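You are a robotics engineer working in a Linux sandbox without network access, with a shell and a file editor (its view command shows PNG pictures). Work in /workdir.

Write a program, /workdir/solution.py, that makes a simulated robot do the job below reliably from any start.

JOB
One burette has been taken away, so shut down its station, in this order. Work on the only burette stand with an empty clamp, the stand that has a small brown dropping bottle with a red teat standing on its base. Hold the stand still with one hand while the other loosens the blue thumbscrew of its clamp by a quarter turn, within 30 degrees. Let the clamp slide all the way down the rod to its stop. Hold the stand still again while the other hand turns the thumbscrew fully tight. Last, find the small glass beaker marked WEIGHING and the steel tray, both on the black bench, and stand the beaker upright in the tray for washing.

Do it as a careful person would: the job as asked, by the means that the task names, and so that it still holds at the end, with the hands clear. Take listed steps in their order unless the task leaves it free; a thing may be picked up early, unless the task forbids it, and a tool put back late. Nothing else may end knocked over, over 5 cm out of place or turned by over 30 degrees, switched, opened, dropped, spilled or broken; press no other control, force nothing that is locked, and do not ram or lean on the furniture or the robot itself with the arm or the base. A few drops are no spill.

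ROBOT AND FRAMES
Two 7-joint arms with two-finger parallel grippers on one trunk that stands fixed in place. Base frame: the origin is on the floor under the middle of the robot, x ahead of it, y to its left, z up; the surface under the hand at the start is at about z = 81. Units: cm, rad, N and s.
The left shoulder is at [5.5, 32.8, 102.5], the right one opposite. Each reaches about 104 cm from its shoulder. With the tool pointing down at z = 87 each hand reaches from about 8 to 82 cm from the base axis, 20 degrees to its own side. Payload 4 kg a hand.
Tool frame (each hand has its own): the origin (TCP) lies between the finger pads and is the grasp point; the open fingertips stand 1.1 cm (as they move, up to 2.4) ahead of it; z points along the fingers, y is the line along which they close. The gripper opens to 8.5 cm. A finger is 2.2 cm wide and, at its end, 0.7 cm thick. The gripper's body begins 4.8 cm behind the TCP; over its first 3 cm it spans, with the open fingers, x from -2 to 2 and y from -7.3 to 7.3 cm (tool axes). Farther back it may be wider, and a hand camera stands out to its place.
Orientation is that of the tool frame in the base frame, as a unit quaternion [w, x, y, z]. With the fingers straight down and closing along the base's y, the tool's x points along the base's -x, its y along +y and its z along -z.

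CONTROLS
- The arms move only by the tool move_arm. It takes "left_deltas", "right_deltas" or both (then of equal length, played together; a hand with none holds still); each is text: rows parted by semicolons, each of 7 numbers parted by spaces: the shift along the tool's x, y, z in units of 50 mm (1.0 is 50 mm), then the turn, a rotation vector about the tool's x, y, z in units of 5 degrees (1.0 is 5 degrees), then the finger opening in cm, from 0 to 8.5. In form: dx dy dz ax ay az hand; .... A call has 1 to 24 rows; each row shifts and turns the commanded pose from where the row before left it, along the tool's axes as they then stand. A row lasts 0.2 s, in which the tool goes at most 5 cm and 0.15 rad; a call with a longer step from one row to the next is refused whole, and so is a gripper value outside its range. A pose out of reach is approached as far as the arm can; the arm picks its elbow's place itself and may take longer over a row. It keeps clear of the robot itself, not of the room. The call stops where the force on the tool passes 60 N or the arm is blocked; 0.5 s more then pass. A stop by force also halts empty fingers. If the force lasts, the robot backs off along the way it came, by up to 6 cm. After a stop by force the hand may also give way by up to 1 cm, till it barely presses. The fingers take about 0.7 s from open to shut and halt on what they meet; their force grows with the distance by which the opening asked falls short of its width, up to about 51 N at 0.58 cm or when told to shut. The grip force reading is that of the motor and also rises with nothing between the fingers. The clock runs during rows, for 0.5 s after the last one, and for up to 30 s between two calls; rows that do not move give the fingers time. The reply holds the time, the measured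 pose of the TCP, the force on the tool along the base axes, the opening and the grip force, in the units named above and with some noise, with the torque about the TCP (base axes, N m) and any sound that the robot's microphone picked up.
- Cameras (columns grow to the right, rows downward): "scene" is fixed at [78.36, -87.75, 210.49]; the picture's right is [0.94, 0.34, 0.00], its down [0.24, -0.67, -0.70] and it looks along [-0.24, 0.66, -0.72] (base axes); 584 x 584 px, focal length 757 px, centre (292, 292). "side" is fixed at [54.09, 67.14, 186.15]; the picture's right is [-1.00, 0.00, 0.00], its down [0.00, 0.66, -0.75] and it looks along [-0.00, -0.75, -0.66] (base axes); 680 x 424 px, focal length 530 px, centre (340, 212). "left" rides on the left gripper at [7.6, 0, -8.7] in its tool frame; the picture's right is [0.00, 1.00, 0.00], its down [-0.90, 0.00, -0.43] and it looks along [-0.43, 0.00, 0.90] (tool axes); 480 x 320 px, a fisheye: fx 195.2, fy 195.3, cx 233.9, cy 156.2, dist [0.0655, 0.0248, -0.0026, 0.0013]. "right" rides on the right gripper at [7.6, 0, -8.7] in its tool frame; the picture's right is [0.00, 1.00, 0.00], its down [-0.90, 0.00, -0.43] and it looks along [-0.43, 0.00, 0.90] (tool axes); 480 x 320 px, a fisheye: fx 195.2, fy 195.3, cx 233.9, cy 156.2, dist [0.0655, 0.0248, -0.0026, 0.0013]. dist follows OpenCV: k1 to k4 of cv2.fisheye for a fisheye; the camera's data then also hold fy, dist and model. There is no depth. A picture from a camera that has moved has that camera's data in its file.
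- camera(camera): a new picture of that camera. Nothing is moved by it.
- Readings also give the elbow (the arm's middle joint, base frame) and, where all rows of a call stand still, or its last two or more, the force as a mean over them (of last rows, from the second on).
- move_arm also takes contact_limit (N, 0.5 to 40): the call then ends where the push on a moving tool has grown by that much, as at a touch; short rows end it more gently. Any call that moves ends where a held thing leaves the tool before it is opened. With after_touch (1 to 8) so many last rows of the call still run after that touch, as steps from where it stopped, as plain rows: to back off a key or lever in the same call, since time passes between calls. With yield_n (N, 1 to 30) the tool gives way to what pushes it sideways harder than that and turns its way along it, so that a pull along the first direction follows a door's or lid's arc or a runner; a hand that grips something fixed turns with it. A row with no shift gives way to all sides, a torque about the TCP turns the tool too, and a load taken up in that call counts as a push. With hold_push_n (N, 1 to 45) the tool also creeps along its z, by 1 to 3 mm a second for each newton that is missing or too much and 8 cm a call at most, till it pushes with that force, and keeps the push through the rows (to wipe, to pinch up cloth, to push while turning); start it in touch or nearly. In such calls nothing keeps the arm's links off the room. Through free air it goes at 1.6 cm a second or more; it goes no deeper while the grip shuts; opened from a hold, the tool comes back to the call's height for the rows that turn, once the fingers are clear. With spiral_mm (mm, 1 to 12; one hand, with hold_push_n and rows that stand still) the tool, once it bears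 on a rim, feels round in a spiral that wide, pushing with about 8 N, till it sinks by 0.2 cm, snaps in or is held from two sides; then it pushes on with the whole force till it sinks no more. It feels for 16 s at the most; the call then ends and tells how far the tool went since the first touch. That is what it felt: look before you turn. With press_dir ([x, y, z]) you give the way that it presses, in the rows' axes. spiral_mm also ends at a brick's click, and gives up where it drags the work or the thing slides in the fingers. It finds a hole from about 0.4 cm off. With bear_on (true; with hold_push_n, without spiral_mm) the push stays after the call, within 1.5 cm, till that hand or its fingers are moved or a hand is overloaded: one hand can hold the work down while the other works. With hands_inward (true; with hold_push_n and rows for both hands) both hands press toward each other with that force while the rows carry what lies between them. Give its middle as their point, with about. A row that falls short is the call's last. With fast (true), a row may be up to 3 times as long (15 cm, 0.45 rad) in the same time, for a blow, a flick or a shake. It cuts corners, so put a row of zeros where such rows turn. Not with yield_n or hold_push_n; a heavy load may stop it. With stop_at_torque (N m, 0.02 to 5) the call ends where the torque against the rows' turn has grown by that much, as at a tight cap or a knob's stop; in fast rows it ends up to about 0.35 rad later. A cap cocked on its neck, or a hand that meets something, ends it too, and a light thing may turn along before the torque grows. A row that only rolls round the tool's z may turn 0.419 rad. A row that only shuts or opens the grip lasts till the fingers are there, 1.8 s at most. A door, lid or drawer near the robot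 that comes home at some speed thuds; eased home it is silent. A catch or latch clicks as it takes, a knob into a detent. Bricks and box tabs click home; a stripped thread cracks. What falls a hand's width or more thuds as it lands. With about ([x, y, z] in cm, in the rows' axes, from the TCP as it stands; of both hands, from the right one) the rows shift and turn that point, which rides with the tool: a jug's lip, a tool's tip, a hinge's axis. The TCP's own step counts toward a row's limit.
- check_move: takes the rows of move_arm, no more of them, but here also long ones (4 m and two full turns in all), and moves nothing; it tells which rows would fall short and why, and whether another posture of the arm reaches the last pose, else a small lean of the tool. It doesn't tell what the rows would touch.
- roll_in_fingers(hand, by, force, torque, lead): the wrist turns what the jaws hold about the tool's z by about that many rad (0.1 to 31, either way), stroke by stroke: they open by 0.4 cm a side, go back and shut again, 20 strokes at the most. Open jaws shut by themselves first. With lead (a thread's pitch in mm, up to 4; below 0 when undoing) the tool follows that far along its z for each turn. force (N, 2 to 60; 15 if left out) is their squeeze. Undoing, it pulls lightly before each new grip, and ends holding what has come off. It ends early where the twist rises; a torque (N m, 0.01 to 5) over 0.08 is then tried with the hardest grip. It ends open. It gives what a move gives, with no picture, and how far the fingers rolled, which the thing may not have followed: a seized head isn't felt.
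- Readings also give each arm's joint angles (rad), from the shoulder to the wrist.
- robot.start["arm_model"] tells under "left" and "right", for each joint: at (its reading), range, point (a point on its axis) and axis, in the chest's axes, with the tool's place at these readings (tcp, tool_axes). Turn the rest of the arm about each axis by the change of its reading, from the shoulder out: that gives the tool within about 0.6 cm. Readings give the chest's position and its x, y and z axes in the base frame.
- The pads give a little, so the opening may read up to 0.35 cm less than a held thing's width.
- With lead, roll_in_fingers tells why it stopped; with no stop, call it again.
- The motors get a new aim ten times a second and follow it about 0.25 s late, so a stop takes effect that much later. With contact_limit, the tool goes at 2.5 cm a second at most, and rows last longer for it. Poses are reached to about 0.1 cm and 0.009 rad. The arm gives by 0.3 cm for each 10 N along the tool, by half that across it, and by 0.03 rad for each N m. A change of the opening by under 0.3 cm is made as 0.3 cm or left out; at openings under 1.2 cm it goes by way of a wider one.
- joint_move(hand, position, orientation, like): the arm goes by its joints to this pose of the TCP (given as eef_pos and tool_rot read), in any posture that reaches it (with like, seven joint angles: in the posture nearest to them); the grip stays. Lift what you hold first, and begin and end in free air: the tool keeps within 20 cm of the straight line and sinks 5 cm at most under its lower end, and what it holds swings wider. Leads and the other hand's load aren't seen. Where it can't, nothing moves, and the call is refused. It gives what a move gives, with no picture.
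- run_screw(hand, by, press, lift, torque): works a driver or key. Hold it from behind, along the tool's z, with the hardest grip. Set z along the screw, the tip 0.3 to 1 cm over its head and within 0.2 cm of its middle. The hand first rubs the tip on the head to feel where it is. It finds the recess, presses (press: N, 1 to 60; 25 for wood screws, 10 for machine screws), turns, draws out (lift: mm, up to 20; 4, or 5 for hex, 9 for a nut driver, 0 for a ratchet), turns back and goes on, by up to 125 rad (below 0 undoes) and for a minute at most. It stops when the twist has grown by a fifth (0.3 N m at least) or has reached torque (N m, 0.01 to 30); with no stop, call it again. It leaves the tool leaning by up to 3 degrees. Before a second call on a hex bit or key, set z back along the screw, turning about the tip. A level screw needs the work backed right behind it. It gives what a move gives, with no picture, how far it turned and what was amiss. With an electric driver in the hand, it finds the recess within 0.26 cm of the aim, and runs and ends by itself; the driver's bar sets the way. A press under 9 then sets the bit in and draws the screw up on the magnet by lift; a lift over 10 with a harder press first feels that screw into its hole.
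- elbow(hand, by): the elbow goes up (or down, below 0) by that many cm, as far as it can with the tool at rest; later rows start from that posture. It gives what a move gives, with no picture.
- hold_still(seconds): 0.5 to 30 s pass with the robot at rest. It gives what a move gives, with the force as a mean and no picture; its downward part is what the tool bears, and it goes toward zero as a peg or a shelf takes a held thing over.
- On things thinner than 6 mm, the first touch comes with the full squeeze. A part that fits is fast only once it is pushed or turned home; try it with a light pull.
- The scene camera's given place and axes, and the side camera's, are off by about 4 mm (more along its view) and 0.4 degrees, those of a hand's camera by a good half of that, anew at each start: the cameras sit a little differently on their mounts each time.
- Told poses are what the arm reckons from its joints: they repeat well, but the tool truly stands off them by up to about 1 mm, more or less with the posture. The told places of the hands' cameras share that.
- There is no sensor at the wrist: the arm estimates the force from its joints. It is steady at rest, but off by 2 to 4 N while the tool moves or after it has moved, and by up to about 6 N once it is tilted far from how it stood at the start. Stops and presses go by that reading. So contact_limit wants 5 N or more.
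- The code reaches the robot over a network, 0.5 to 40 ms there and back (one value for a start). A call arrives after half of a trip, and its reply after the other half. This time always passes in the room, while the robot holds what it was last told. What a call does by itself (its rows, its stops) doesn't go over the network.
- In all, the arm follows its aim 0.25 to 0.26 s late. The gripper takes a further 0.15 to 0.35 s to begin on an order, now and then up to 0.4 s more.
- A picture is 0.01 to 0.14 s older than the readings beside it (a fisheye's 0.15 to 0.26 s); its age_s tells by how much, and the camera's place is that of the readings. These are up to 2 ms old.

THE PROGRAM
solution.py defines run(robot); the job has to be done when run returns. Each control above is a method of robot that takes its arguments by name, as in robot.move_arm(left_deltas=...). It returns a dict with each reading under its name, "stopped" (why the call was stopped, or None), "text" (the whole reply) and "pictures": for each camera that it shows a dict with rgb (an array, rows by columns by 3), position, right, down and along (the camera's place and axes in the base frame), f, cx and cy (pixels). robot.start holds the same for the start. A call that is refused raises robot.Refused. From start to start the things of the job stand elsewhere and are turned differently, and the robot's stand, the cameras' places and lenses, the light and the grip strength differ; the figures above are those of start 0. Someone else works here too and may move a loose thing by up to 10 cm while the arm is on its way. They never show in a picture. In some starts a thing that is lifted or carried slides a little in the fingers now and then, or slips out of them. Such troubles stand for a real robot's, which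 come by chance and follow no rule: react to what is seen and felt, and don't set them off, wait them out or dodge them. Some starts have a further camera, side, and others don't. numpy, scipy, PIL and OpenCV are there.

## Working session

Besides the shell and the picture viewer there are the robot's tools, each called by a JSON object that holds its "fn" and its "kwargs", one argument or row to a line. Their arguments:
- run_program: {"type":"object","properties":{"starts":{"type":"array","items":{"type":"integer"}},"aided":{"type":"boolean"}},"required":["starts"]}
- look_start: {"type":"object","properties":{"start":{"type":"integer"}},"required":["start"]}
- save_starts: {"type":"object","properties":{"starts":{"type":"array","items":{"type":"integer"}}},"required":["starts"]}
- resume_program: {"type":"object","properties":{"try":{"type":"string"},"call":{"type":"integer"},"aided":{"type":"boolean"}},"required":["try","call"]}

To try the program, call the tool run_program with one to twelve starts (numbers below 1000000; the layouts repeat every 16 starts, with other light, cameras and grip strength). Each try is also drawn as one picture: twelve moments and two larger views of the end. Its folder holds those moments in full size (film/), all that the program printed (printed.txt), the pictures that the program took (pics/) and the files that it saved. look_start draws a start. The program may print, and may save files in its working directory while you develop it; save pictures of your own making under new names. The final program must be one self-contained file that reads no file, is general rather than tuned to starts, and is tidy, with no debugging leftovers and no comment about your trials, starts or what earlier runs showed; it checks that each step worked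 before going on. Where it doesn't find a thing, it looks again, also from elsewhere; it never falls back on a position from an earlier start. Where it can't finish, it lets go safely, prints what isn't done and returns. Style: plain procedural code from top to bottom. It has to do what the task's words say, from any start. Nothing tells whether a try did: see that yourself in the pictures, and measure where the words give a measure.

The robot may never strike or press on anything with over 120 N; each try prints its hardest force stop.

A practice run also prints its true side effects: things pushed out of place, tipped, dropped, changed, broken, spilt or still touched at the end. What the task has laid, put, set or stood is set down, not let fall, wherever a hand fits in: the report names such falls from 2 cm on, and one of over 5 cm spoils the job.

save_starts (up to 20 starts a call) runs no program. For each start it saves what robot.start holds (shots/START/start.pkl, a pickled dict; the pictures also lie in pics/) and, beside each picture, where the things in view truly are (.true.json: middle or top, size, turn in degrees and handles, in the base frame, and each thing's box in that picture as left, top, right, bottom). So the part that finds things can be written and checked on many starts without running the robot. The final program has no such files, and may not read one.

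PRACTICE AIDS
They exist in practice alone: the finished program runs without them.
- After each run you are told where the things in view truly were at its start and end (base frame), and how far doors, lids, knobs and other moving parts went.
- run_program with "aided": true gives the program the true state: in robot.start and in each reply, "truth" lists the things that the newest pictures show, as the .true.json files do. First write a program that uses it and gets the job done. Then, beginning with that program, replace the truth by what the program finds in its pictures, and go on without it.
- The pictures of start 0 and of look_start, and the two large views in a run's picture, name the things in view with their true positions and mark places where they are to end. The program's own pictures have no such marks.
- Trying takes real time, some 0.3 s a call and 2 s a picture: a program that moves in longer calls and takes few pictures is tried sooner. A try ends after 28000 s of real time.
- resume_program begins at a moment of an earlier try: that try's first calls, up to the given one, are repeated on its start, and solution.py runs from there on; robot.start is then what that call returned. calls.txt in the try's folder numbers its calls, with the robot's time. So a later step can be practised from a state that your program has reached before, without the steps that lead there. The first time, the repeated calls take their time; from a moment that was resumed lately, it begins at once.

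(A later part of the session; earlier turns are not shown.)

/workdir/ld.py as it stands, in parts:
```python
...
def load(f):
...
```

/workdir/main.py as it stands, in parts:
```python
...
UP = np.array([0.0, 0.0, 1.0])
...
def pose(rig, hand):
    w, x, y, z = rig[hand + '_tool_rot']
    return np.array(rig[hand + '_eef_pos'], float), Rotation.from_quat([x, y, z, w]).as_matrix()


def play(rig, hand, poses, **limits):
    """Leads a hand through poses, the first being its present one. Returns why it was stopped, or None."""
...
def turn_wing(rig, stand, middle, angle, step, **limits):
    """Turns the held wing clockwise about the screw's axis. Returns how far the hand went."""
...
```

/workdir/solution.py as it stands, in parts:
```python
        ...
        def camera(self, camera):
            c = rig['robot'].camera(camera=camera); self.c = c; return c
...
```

```bash
cd /workdir; cut -c1-250 runs/009_start21/log.txt; cat > vm.py <<'E'
import sys,pickle,numpy as np,cv2,glob
# vm.py out scale cols run/idx[:crop]...
out,sc,cols=sys.argv[1],float(sys.argv[2]),int(sys.argv[3]); ims=[]; r=None
for t in sys.argv[4:]:
    if '/' in t: r,t=t.split('/')
    P=pickle.load(open(glob.glob('runs/%s*/views.pkl'%r)[0],'rb')); crop=None
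    if ':' in t: t,c=t.split(':'); crop=[int(v) for v in c.split(',')]
    im=np.array(P[int(t)]['rgb'])[:,:,::-1].copy()
    if crop: im=im[crop[1]:crop[3],crop[0]:crop[2]]
    im=cv2.resize(im,None,fx=sc,fy=sc,interpolation=cv2.INTER_CUBIC); cv2.putText(im,r+' '+t,(3,14),0,.5,(0,255,255),1); ims.append(im)
h=max(i.shape[0] for i in ims);w=max(i.shape[1] for i in ims)
M=np.zeros((h*((len(ims)+cols-1)//cols),w*cols,3),np.uint8)
for k,i in enumerate(ims): M[k//cols*h:k//cols*h+i.shape[0],k%cols*w:k%cols*w+i.shape[1]]=i
cv2.imwrite(out,M)
E
```

```text
l t=12.2 n=3 p=[ 41.97   8.03 112.  ] z=[ 0.82 -0.38 -0.43] e=[0. 0. 0.] 0.000 F=[-0.6, -1.1, 1.8] M=[-0.04, 0.12, 0.49] w=8.51 q=[ 0.4 -0.2 -0.4  2.4 -1.1 -0.3  0.9]   
    mount_error -> [ 0.19 -0.01  0.44]
PIC 0 left [([73.0, 17.6, 134.4], 0.0), ([59.4, 1.5, 84.0], 0), ([47.0, -10.0, 83.1], 0)]
r t=21.4 n=3 p=[ 45.01 -16.01 116.  ] z=[ 0.83  0.3  -0.47] e=[-0.01  0.    0.01] 0.002 F=[0.1, -1.6, -0.7] M=[0.25, -0.11, 0.42] w=8.51 q=[ 0.2 -0.3 -0.2  2.3 -0.   0.1 -0.1]   
    mount_error -> [-0.    0.16  0.1 ]
PIC 1 right [([73.0, 17.6, 134.4], 0.0), ([59.4, 1.5, 84.0], 0), ([47.0, -10.0, 83.1], 0)]
l t=23.2 n=6 p=[ 50.04  18.01 109.98] z=[ 0.94 -0.09 -0.33] e=[ 0.04  0.01 -0.02] 0.008 F=[0.4, -1.3, 1.1] M=[-0.47, -0.05, 0.28] w=8.51 q=[ 0.4 -0.  -0.3  2.5 -0.9 -0.7  0.6]   
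    mount_error -> [ 0.19 -0.01  0.44]
PIC 2 left [([73.0, 17.6, 134.4], 0.0), ([59.4, 1.5, 84.0], 0), ([47.0, -10.0, 83.1], 0)]
    find_teat -> [82.  21.  94.3]
    fit_rod -> [77.09 16.26 -0.01  0.03]
    find_heading -> -0.06
l t=25.7 n=8 p=[ 59.82  23.74 130.05] z=[ 0.99 -0.14 -0.  ] e=[ 0.05 -0.01  0.05] 0.003 F=[1.0, -1.6, 1.4] M=[-0.42, -0.13, 0.32] w=8.51 q=[ 0.3 -0.1  0.1  2.1 -0.2 -0.5  0.2]   
    mount_error -> [ 0.19 -0.01  0.44]
PIC 3 left [([73.0, 17.6, 134.4], 0.0), ([59.4, 1.5, 84.0], 0), ([47.0, -10.0, 83.1], 0)]
l t=28.0 n=6 p=[ 59.73  10.73 129.99] z=[ 1.    0.09 -0.  ] e=[-0.03 -0.02 -0.01] 0.004 F=[-0.3, -0.3, 2.4] M=[-0.53, 0.24, 0.06] w=8.51 q=[ 0.5  0.2 -0.4  1.9 -1.2 -1.   1. ]   
    mount_error -> [ 0.19 -0.01  0.44]
PIC 4 left [([73.0, 17.6, 134.4], 0.0), ([59.4, 1.5, 84.0], 0), ([47.0, -10.0, 83.1], 0)]
    fit_rod -> [76.91 16.26  0.    0.03]
    find_wing -> [ 73.19  17.74 134.36]
r t=31.1 n=11 p=[ 68.58   9.95 109.89] z=[ 0.77  0.64 -0.  ] e=[-0.01 -0.03  0.03] 0.003 F=[1.0, -0.6, 1.1] M=[0.0, 0.06, 0.27] w=8.51 q=[ 0.2  0.7 -0.5  1.8  0.1 -0.9  0.2]   
    mount_error -> [0.01 0.16 0.08]
PIC 5 right [([73.0, 17.6, 134.4], 0.0), ([59.4, 1.5, 84.0], 0), ([47.0, -10.0, 83.1], 0)]
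    fit_rod -> [76.98 16.25  0.    0.03]
r t=32.8 n=4 p=[ 74.02  14.47 109.86] z=[ 0.77  0.64 -0.  ] e=[0.05 0.   0.  ] 0.003 F=[0.2, -1.7, 0.4] M=[0.13, 0.08, 0.3] w=5.04 q=[ 0.3  0.8 -0.5  1.6  0.1 -0.7  0.2]   
r t=34.3 n=5 p=[ 76.99  17.04 109.92] z=[ 0.77  0.64 -0.  ] e=[-0.04  0.01  0.06] 0.003 F=[0.8, -0.4, -1.1] M=[0.28, -0.21, 0.23] w=5.04 q=[ 0.3  0.9 -0.4  1.4  0.1 -0.7  0.2]   
r t=35.8 n=1 p=[ 77.07  16.92 109.94] z=[0.77 0.64 0.01] e=[ 0.08 -0.12  0.02] 0.016 F=[4.0, -3.2, 0.4] M=[0.06, -0.46, 0.65] w=0.95 q=[ 0.3  0.9 -0.4  1.4  0.1 -0.7  0.2]   
l t=39.3 n=15 p=[ 67.21  17.74 134.36] z=[ 1. -0. -0.] e=[ 0.02 -0.01  0.  ] 0.002 F=[-0.5, -0.7, 1.5] M=[-0.55, 0.07, 0.17] w=8.51 q=[ 0.2  0.1 -0.3  1.8 -1.  -0.6 -0.6]   
PIC 6 left [([73.0, 17.6, 134.4], 0.0), ([59.4, 1.5, 84.0], 0), ([47.0, -10.0, 83.1], 0)]
    wing_angle -> 0.95
    locate_wing -> None
l t=42.9 n=15 p=[ 67.23  17.79 134.35] z=[ 1. -0.  0.] e=[ 0.04  0.04 -0.01] 0.003 F=[-0.1, -0.8, 1.6] M=[-0.42, 0.03, 0.37] w=8.51 q=[ 0.3  0.1 -0.2  1.8 -1.  -0.6  0.9]   
PIC 7 left [([73.0, 17.6, 134.4], 0.0), ([59.4, 1.5, 84.0], 0), ([47.0, -10.0, 83.1], 0)]
    wing_angle -> 0.95
    wing_angle -> 0.31
    locate_wing -> ([ 72.82  17.73 134.41], 0.63)
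l t=44.5 n=3 p=[ 68.33  17.66 134.4 ] z=[1. 0. 0.] e=[ 0.01 -0.08 -0.01] 0.007 F=[-0.2, -1.0, 2.8] M=[-0.51, 0.21, 0.22] w=3.01 q=[ 0.3  0.1 -0.2  1.8 -1.  -0.6  1. ]   
l t=46.4 n=7 p=[ 71.83  17.79 134.41] z=[ 1. -0. -0.] e=[0.01 0.06 0.  ] 0.009 F=[-0.3, 0.2, 1.9] M=[-0.4, 0.07, 0.27] w=3.01 q=[ 0.3  0.2 -0.1  1.7 -1.  -0.5  0.9] {'contact_limit': 7}  
l t=47.7 n=1 p=[ 71.75  17.65 134.4 ] z=[ 1. -0. -0.] e=[-0.08 -0.14 -0.01] 0.013 F=[-1.6, -0.7, 1.7] M=[-0.76, 0.64, 0.08] w=1.08 q=[ 0.3  0.2 -0.1  1.7 -1.  -0.5  0.9]   
    take_wing -> 1.08
l t=51.5 n=16 p=[ 71.75  17.75 134.4 ] z=[ 1. -0. -0.] e=[-0.    0.02 -0.09] 0.012 F=[-1.5, -1.6, 0.1] M=[-0.48, 0.18, -0.32] w=1.08 q=[ 0.1  0.2 -0.3  1.7 -1.  -0.6 -0.6]   
    turn_wing -> -89.37
r t=53.3 n=1 p=[ 77.04  17.02 109.98] z=[0.77 0.64 0.  ] e=[0.03 0.05 0.03] 0.015 F=[1.7, -0.3, -1.1] M=[0.28, -0.21, 0.28] w=5.04 q=[ 0.3  0.9 -0.4  1.4  0.1 -0.7  0.2]   
r t=55.6 n=9 p=[ 63.91   6.14 109.88] z=[0.77 0.64 0.01] e=[-0.03 -0.04 -0.02] 0.002 F=[1.5, -0.3, -2.1] M=[0.35, -0.2, 0.27] w=5.04 q=[ 0.2  0.7 -0.5  2.   0.1 -1.   0.2]   
l t=57.5 n=1 p=[ 71.66  17.81 134.41] z=[ 1. -0. -0.] e=[-0.11  0.02  0.  ] 0.002 F=[1.0, -1.2, 2.0] M=[-0.52, 0.17, 0.34] w=3.01 q=[ 0.1  0.2 -0.3  1.7 -1.  -0.6 -0.6]   
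l t=59.2 n=6 p=[ 63.79  17.82 134.51] z=[1.   0.   0.01] e=[ 0.13 -0.02  0.08] 0.011 F=[0.1, -1.2, 1.8] M=[-0.58, 0.09, 0.33] w=3.01 q=[ 0.2  0.  -0.4  1.9 -1.  -0.6 -0.6]   
r t=60.8 n=5 p=[ 63.93   6.15 119.82] z=[0.77 0.64 0.01] e=[ 0.02 -0.01  0.02] 0.002 F=[1.6, -1.0, 0.3] M=[0.05, 0.07, 0.32] w=8.51 q=[ 0.1  0.5 -0.5  1.9  0.1 -0.7  0.1]   
l t=64.3 n=15 p=[ 60.56  20.92 105.83] z=[ 0.94 -0.1  -0.34] e=[ 0.05 -0.02  0.03] 0.006 F=[-0.6, -1.2, 1.5] M=[-0.33, 0.19, 0.29] w=8.51 q=[ 0.2  0.3 -0.2  2.3 -0.4 -0.7  0.2]   
PIC 8 left [([72.9, 17.7, 134.4], 89.2), ([59.4, 1.5, 84.0], 0), ([47.0, -10.0, 83.1], 0)]
l t=66.2 n=5 p=[60.4  12.73 99.83] z=[ 0.89  0.15 -0.42] e=[-0.08 -0.04  0.03] 0.003 F=[0.6, -1.4, 2.4] M=[-0.29, 0.35, 0.38] w=8.51 q=[ 0.6  0.5 -0.1  2.1 -1.2 -0.9  0.6]   
PIC 9 left [([72.9, 17.7, 134.4], 89.2), ([59.4, 1.5, 84.0], 0), ([47.0, -10.0, 83.1], 0)]
    find_wing -> None
l t=67.9 n=4 p=[ 60.48  19.81 101.75] z=[ 0.94 -0.06 -0.34] e=[-0.02 -0.01 -0.05] 0.005 F=[0.1, -1.8, 0.7] M=[-0.43, 0.09, 0.36] w=8.51 q=[ 0.2  0.4 -0.3  2.4 -0.5 -0.9  0.3]   
PIC 10 left [([72.9, 17.7, 134.4], 89.2), ([59.4, 1.5, 84.0], 0), ([47.0, -10.0, 83.1], 0)]
    find_wing -> None
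l t=69.5 n=4 p=[ 60.54  13.86 102.82] z=[ 0.92  0.12 -0.38] e=[0.05 0.01 0.02] 0.010 F=[-1.2, -1.0, 1.5] M=[-0.46, 0.05, 0.18] w=8.51 q=[ 0.7  0.4 -0.1  2.1 -1.2 -0.9  0.6]   
PIC 11 left [([72.9, 17.7, 134.4], 89.2), ([59.4, 1.5, 84.0], 0), ([47.0, -10.0, 83.1], 0)]
    find_wing -> None
```

```bash
cd /workdir; cut -c1-100 runs/009_start21/calls.txt | sed -n 17,30p; cat > x1.py <<'E'

def run(robot):
    rig = dict(robot.start, robot=robot); rig['asked'] = {'left': 0, 'right': 0}
    stand = {'yaw': 0.0}; m = np.array([72.8, 17.73, 134.41])
    def tr():
        print([(t['centre'], t.get('now')) for t in robot.camera(camera='left')['truth'] if t['name'] == 'third stand thumbscrew'], rig['left_contact_force'], pose(rig, 'left')[0])
    tr()
    for k in range(8):
        p, r = pose(rig, 'left')
        play(rig, 'left', [(p, r), (p - .2 * UP, r), (p - .2 * UP, r), (p - .2 * UP, r), (p - .2 * UP, r)]); tr()
E
cat main.py x1.py > solution.py
```

```text
17 35.8 s move_arm
18 39.3 s move_arm
19 39.3 s camera
20 42.9 s move_arm
21 42.9 s camera
22 44.5 s move_arm
23 46.4 s move_arm
24 47.7 s move_arm
25 51.5 s move_arm
26 53.3 s move_arm
27 55.6 s move_arm
28 57.5 s move_arm
29 59.2 s move_arm
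30 60.8 s move_arm
```

{"fn": "resume_program", "kwargs": {
  "try": "009_start21",
  "call": 25,
  "aided": true
}}

```text
start 21: the program ran to its end; ended at 62 s after 17 calls; force stops 0; side effects: stand3 is still touched; stand3 screw is still touched; picture: runs/010_start21/film.png
truly, at the start (base frame, cm): burette stand middle [78.2, 15.6, 111.9], turned -90.0 degrees; third stand thumbscrew middle [73.0, 17.6, 134.4], turned to 0.0 degrees (shut 0.0, open 180.0); third stand burette clamp middle [76.5, 16.8, 134.4], slid to -0.0 (shut 0.0, open 43.0); weighing beaker middle [59.4, 1.5, 84.0], turned -109.0 degrees; steel tray top [47.0, -10.0, 81.3], turned -90.0 degrees; small glass funnel middle [50.0, -35.0, 86.1], turned -90.0 degrees; steel tray middle [47.0, -10.0, 83.1], turned -90.0 degrees; upturned acid burette clamp lever middle [73.9, -25.0, 134.4], turned to -0.5 degrees (shut 0.0, open 35.0); third stand free clamp lever middle [74.0, 23.1, 134.4], turned to -12.0 degrees (shut 0.0, open 35.0); acid burette stopcock middle [71.6, 61.2, 119.9], turned to 0.0 degrees (shut 0.0, open 90.0); fourth stand thumbscrew middle [73.0, -16.6, 134.1], turned to -0.0 degrees (shut 0.0, open 180.0); alkali burette clamp lever middle [73.9, 44.2, 136.7], turned to -0.5 degrees (shut 0.0, open 35.0)
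truly, at the end (base frame, cm): burette stand middle [78.1, 15.6, 111.9], turned -90.0 degrees; third stand thumbscrew middle [72.9, 17.7, 133.0], turned to 89.2 degrees (shut 0.0, open 180.0); third stand burette clamp middle [76.4, 16.8, 133.0], slid to 1.36 (shut 0.0, open 43.0); weighing beaker middle [59.4, 1.5, 84.0], turned -109.0 degrees; steel tray top [47.0, -10.0, 81.3], turned -90.0 degrees; third stand free clamp lever middle [73.9, 23.2, 133.0], turned to -12.0 degrees (shut 0.0, open 35.0); upturned alkali burette clamp lever middle [73.8, 8.8, 133.0], turned to -12.0 degrees (shut 0.0, open 35.0); reagent bottle middle [87.1, 16.3, 123.1], turned -130.0 degrees; bottle cap middle [87.1, 16.3, 131.3], turned -130.0 degrees; dropper middle [80.7, 20.6, 90.8], turned -120.0 degrees; reagent bottle middle [92.5, 22.5, 122.8], turned -139.0 degrees; bottle cap middle [92.5, 22.5, 130.8], turned -139.0 degrees; volumetric flask middle [87.3, 10.9, 149.3], turned -112.0 degrees; beaker middle [87.4, 28.6, 147.3], turned -129.0 degrees; dropping bottle middle [80.7, 20.6, 88.0], turned -120.0 degrees; dropping bottle middle [86.0, 38.6, 118.0], turned -128.0 degrees
truly, parts that move: third stand thumbscrew turns from 0 (shut) to 180 (open) degrees: 0 at the start, 0 to 89.2 on the way, 89.2 at the end; third stand burette clamp slides from 0 (shut) to 430 (open) mm: -0 at the start, -0 to 13.6 on the way, 13.6 at the end; upturned acid burette clamp lever turns from 0 (shut) to 35 (open) degrees: -0.5 at the start, -0.5 to -0.5 on the way, -0.5 at the end; third stand free clamp lever turns from 0 (shut) to 35 (open) degrees: -12 at the start, -12 to -12 on the way, -12 at the end; acid burette stopcock turns from 0 (shut) to 90 (open) degrees: 0 at the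 start, 0 to 0 on the way, 0 at the end; fourth stand thumbscrew turns from 0 (shut) to 180 (open) degrees: -0 at the start, -0 to -0 on the way, -0 at the end; alkali burette clamp lever turns from 0 (shut) to 35 (open) degrees: -0.5 at the start, -0.5 to -0.5 on the way, -0.5 at the end; upturned alkali burette clamp lever turns from 0 (shut) to 35 (open) degrees: -12 at the start, -12 to -12 on the way, -12 at the end
[([73.0, 17.7, 134.4], 88.9)] [-1.5, -1.6, 0.1] [ 71.76  17.76 134.38]
[([72.9, 17.7, 134.4], 89.1)] [0.0, -3.5, 1.3] [ 71.71  17.77 134.36]
[([72.9, 17.7, 134.3], 89.1)] [0.3, -3.3, 3.6] [ 71.68  17.76 134.36]
[([72.9, 17.7, 134.0], 89.1)] [0.3, -2.9, 4.0] [ 71.69  17.76 134.02]
[([72.9, 17.7, 133.8], 89.2)] [-2.9, -2.9, 3.6] [ 71.72  17.73 133.83]
[([72.9, 17.7, 133.6], 89.2)] [-2.3, -3.8, 4.1] [ 71.7   17.74 133.63]
[([72.9, 17.7, 133.4], 89.2)] [-2.5, -3.2, 4.5] [ 71.71  17.74 133.44]
[([72.9, 17.7, 133.2], 89.2)] [-2.0, -3.5, 4.4] [ 71.7   17.74 133.2 ]
[([72.9, 17.7, 133.0], 89.2)] [-3.3, -4.2, 4.3] [ 71.7   17.74 132.99]
```

```bash
cd /workdir; cat > x1.py <<'E'

def run(robot):
    rig = dict(robot.start, robot=robot); rig['asked'] = {'left': 0, 'right': 0}
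    stand = {'yaw': 0.0}; m = np.array([72.8, 17.73, 134.41])
    def tr(s):
        print(s, [(t['centre'], t.get('now')) for t in robot.camera(camera='left')['truth'] if t['name'] == 'third stand thumbscrew'], rig['left_contact_force'], pose(rig, 'left')[0])
    for a in (20, -10, -8, -3, -3, -3, -4, -5):
        p, r = pose(rig, 'left'); m[2] = p[2]
        turn_wing(rig, stand, m, a, 3)
        for d in (-.4, .4):
            p, r = pose(rig, 'left')
            play(rig, 'left', [(p, r)] + [(p + d * UP, r)] * 4); tr(d)
E
cat main.py x1.py > solution.py
```

```text
(no output)
```

{"fn": "resume_program", "kwargs": {
  "try": "009_start21",
  "call": 25,
  "aided": true
}}

```text
start 21: the program ran to its end; ended at 82 s after 40 calls; force stops 0; side effects: stand3 is still touched; stand3 screw is still touched; picture: runs/011_start21/film.png
truly, at the start (base frame, cm): burette stand middle [78.2, 15.6, 111.9], turned -90.0 degrees; third stand thumbscrew middle [73.0, 17.6, 134.4], turned to 0.0 degrees (shut 0.0, open 180.0); third stand burette clamp middle [76.5, 16.8, 134.4], slid to -0.0 (shut 0.0, open 43.0); weighing beaker middle [59.4, 1.5, 84.0], turned -109.0 degrees; steel tray top [47.0, -10.0, 81.3], turned -90.0 degrees; small glass funnel middle [50.0, -35.0, 86.1], turned -90.0 degrees; steel tray middle [47.0, -10.0, 83.1], turned -90.0 degrees; upturned acid burette clamp lever middle [73.9, -25.0, 134.4], turned to -0.5 degrees (shut 0.0, open 35.0); third stand free clamp lever middle [74.0, 23.1, 134.4], turned to -12.0 degrees (shut 0.0, open 35.0); acid burette stopcock middle [71.6, 61.2, 119.9], turned to 0.0 degrees (shut 0.0, open 90.0); fourth stand thumbscrew middle [73.0, -16.6, 134.1], turned to -0.0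 degrees (shut 0.0, open 180.0); alkali burette clamp lever middle [73.9, 44.2, 136.7], turned to -0.5 degrees (shut 0.0, open 35.0)
truly, at the end (base frame, cm): burette stand middle [78.1, 15.7, 111.9], turned -91.0 degrees; third stand thumbscrew middle [72.9, 17.7, 134.4], turned to 105.0 degrees (shut 0.0, open 180.0); third stand burette clamp middle [76.5, 16.9, 134.4], slid to -0.0 (shut 0.0, open 43.0); weighing beaker middle [59.4, 1.5, 84.0], turned -109.0 degrees; steel tray top [47.0, -10.0, 81.3], turned -90.0 degrees; third stand free clamp lever middle [74.0, 23.2, 134.4], turned to -12.0 degrees (shut 0.0, open 35.0); upturned alkali burette clamp lever middle [73.8, 8.8, 134.4], turned to -12.0 degrees (shut 0.0, open 35.0); reagent bottle middle [87.1, 16.3, 123.1], turned -130.0 degrees; bottle cap middle [87.1, 16.3, 131.3], turned -130.0 degrees; dropper middle [80.7, 20.7, 90.8], turned -121.0 degrees; reagent bottle middle [92.5, 22.5, 122.8], turned -139.0 degrees; volumetric flask middle [87.3, 10.9, 149.3], turned -112.0 degrees; bottle cap middle [92.5, 22.5, 130.8], turned -139.0 degrees; beaker middle [87.4, 28.6, 147.3], turned -129.0 degrees; dropping bottle middle [80.7, 20.7, 88.0], turned -121.0 degrees; dropping bottle middle [86.0, 38.6, 118.0], turned -128.0 degrees
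truly, parts that move: third stand thumbscrew turns from 0 (shut) to 180 (open) degrees: 0 at the start, 0 to 105 on the way, 105 at the end; third stand burette clamp slides from 0 (shut) to 430 (open) mm: -0 at the start, -0 to 2.4 on the way, -0 at the end; upturned acid burette clamp lever turns from 0 (shut) to 35 (open) degrees: -0.5 at the start, -0.5 to -0.5 on the way, -0.5 at the end; third stand free clamp lever turns from 0 (shut) to 35 (open) degrees: -12 at the start, -12 to -12 on the way, -12 at the end; acid burette stopcock turns from 0 (shut) to 90 (open) degrees: 0 at the start, 0 to 0 on the way, 0 at the end; fourth stand thumbscrew turns from 0 (shut) to 180 (open) degrees: -0 at the start, -0 to -0 on the way, -0 at the end; alkali burette clamp lever turns from 0 (shut) to 35 (open) degrees: -0.5 at the start, -0.5 to -0.5 on the way, -0.5 at the end; upturned alkali burette clamp lever turns from 0 (shut) to 35 (open) degrees: -12 at the start, -12 to -12 on the way, -12 at the end
-0.4 [([72.9, 17.7, 134.4], 69.4)] [-1.1, -3.6, 1.7] [ 71.68  17.78 134.38]
0.4 [([72.9, 17.7, 134.4], 69.3)] [-2.0, -3.8, -2.3] [ 71.75  17.78 134.39]
-0.4 [([72.9, 17.7, 134.4], 78.9)] [0.0, -4.3, 2.2] [ 71.67  17.78 134.37]
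0.4 [([72.9, 17.7, 134.4], 79.0)] [-0.4, -3.6, -2.0] [ 71.75  17.77 134.37]
-0.4 [([72.9, 17.7, 134.4], 87.1)] [-1.7, -4.0, 1.7] [ 71.66  17.79 134.34]
0.4 [([73.0, 17.7, 134.4], 87.1)] [-1.7, -4.1, -2.2] [ 71.74  17.79 134.36]
-0.4 [([72.9, 17.7, 134.3], 89.9)] [-3.7, -3.1, 2.5] [ 71.68  17.79 134.26]
0.4 [([72.9, 17.7, 134.4], 90.0)] [-0.1, -3.6, 0.0] [ 71.73  17.8  134.36]
-0.4 [([72.9, 17.7, 134.1], 93.0)] [-2.7, -3.0, 2.3] [ 71.69  17.78 134.12]
0.4 [([73.0, 17.7, 134.4], 93.0)] [-3.4, -3.5, 0.3] [ 71.79  17.79 134.38]
-0.4 [([72.9, 17.7, 134.2], 96.0)] [-3.1, -3.0, 1.9] [ 71.69  17.78 134.2 ]
0.4 [([72.9, 17.7, 134.4], 96.1)] [-2.8, -2.8, -1.0] [ 71.74  17.8  134.38]
-0.4 [([72.9, 17.7, 134.2], 99.9)] [-1.5, -1.6, 2.8] [ 71.69  17.8  134.14]
0.4 [([72.9, 17.7, 134.4], 99.9)] [-1.2, -2.0, 0.9] [ 71.75  17.8  134.37]
-0.4 [([72.9, 17.7, 134.2], 104.9)] [-2.4, -2.4, 1.7] [ 71.7   17.79 134.22]
0.4 [([72.9, 17.7, 134.4], 105.0)] [-2.1, -2.4, -0.4] [ 71.76  17.82 134.37]
```

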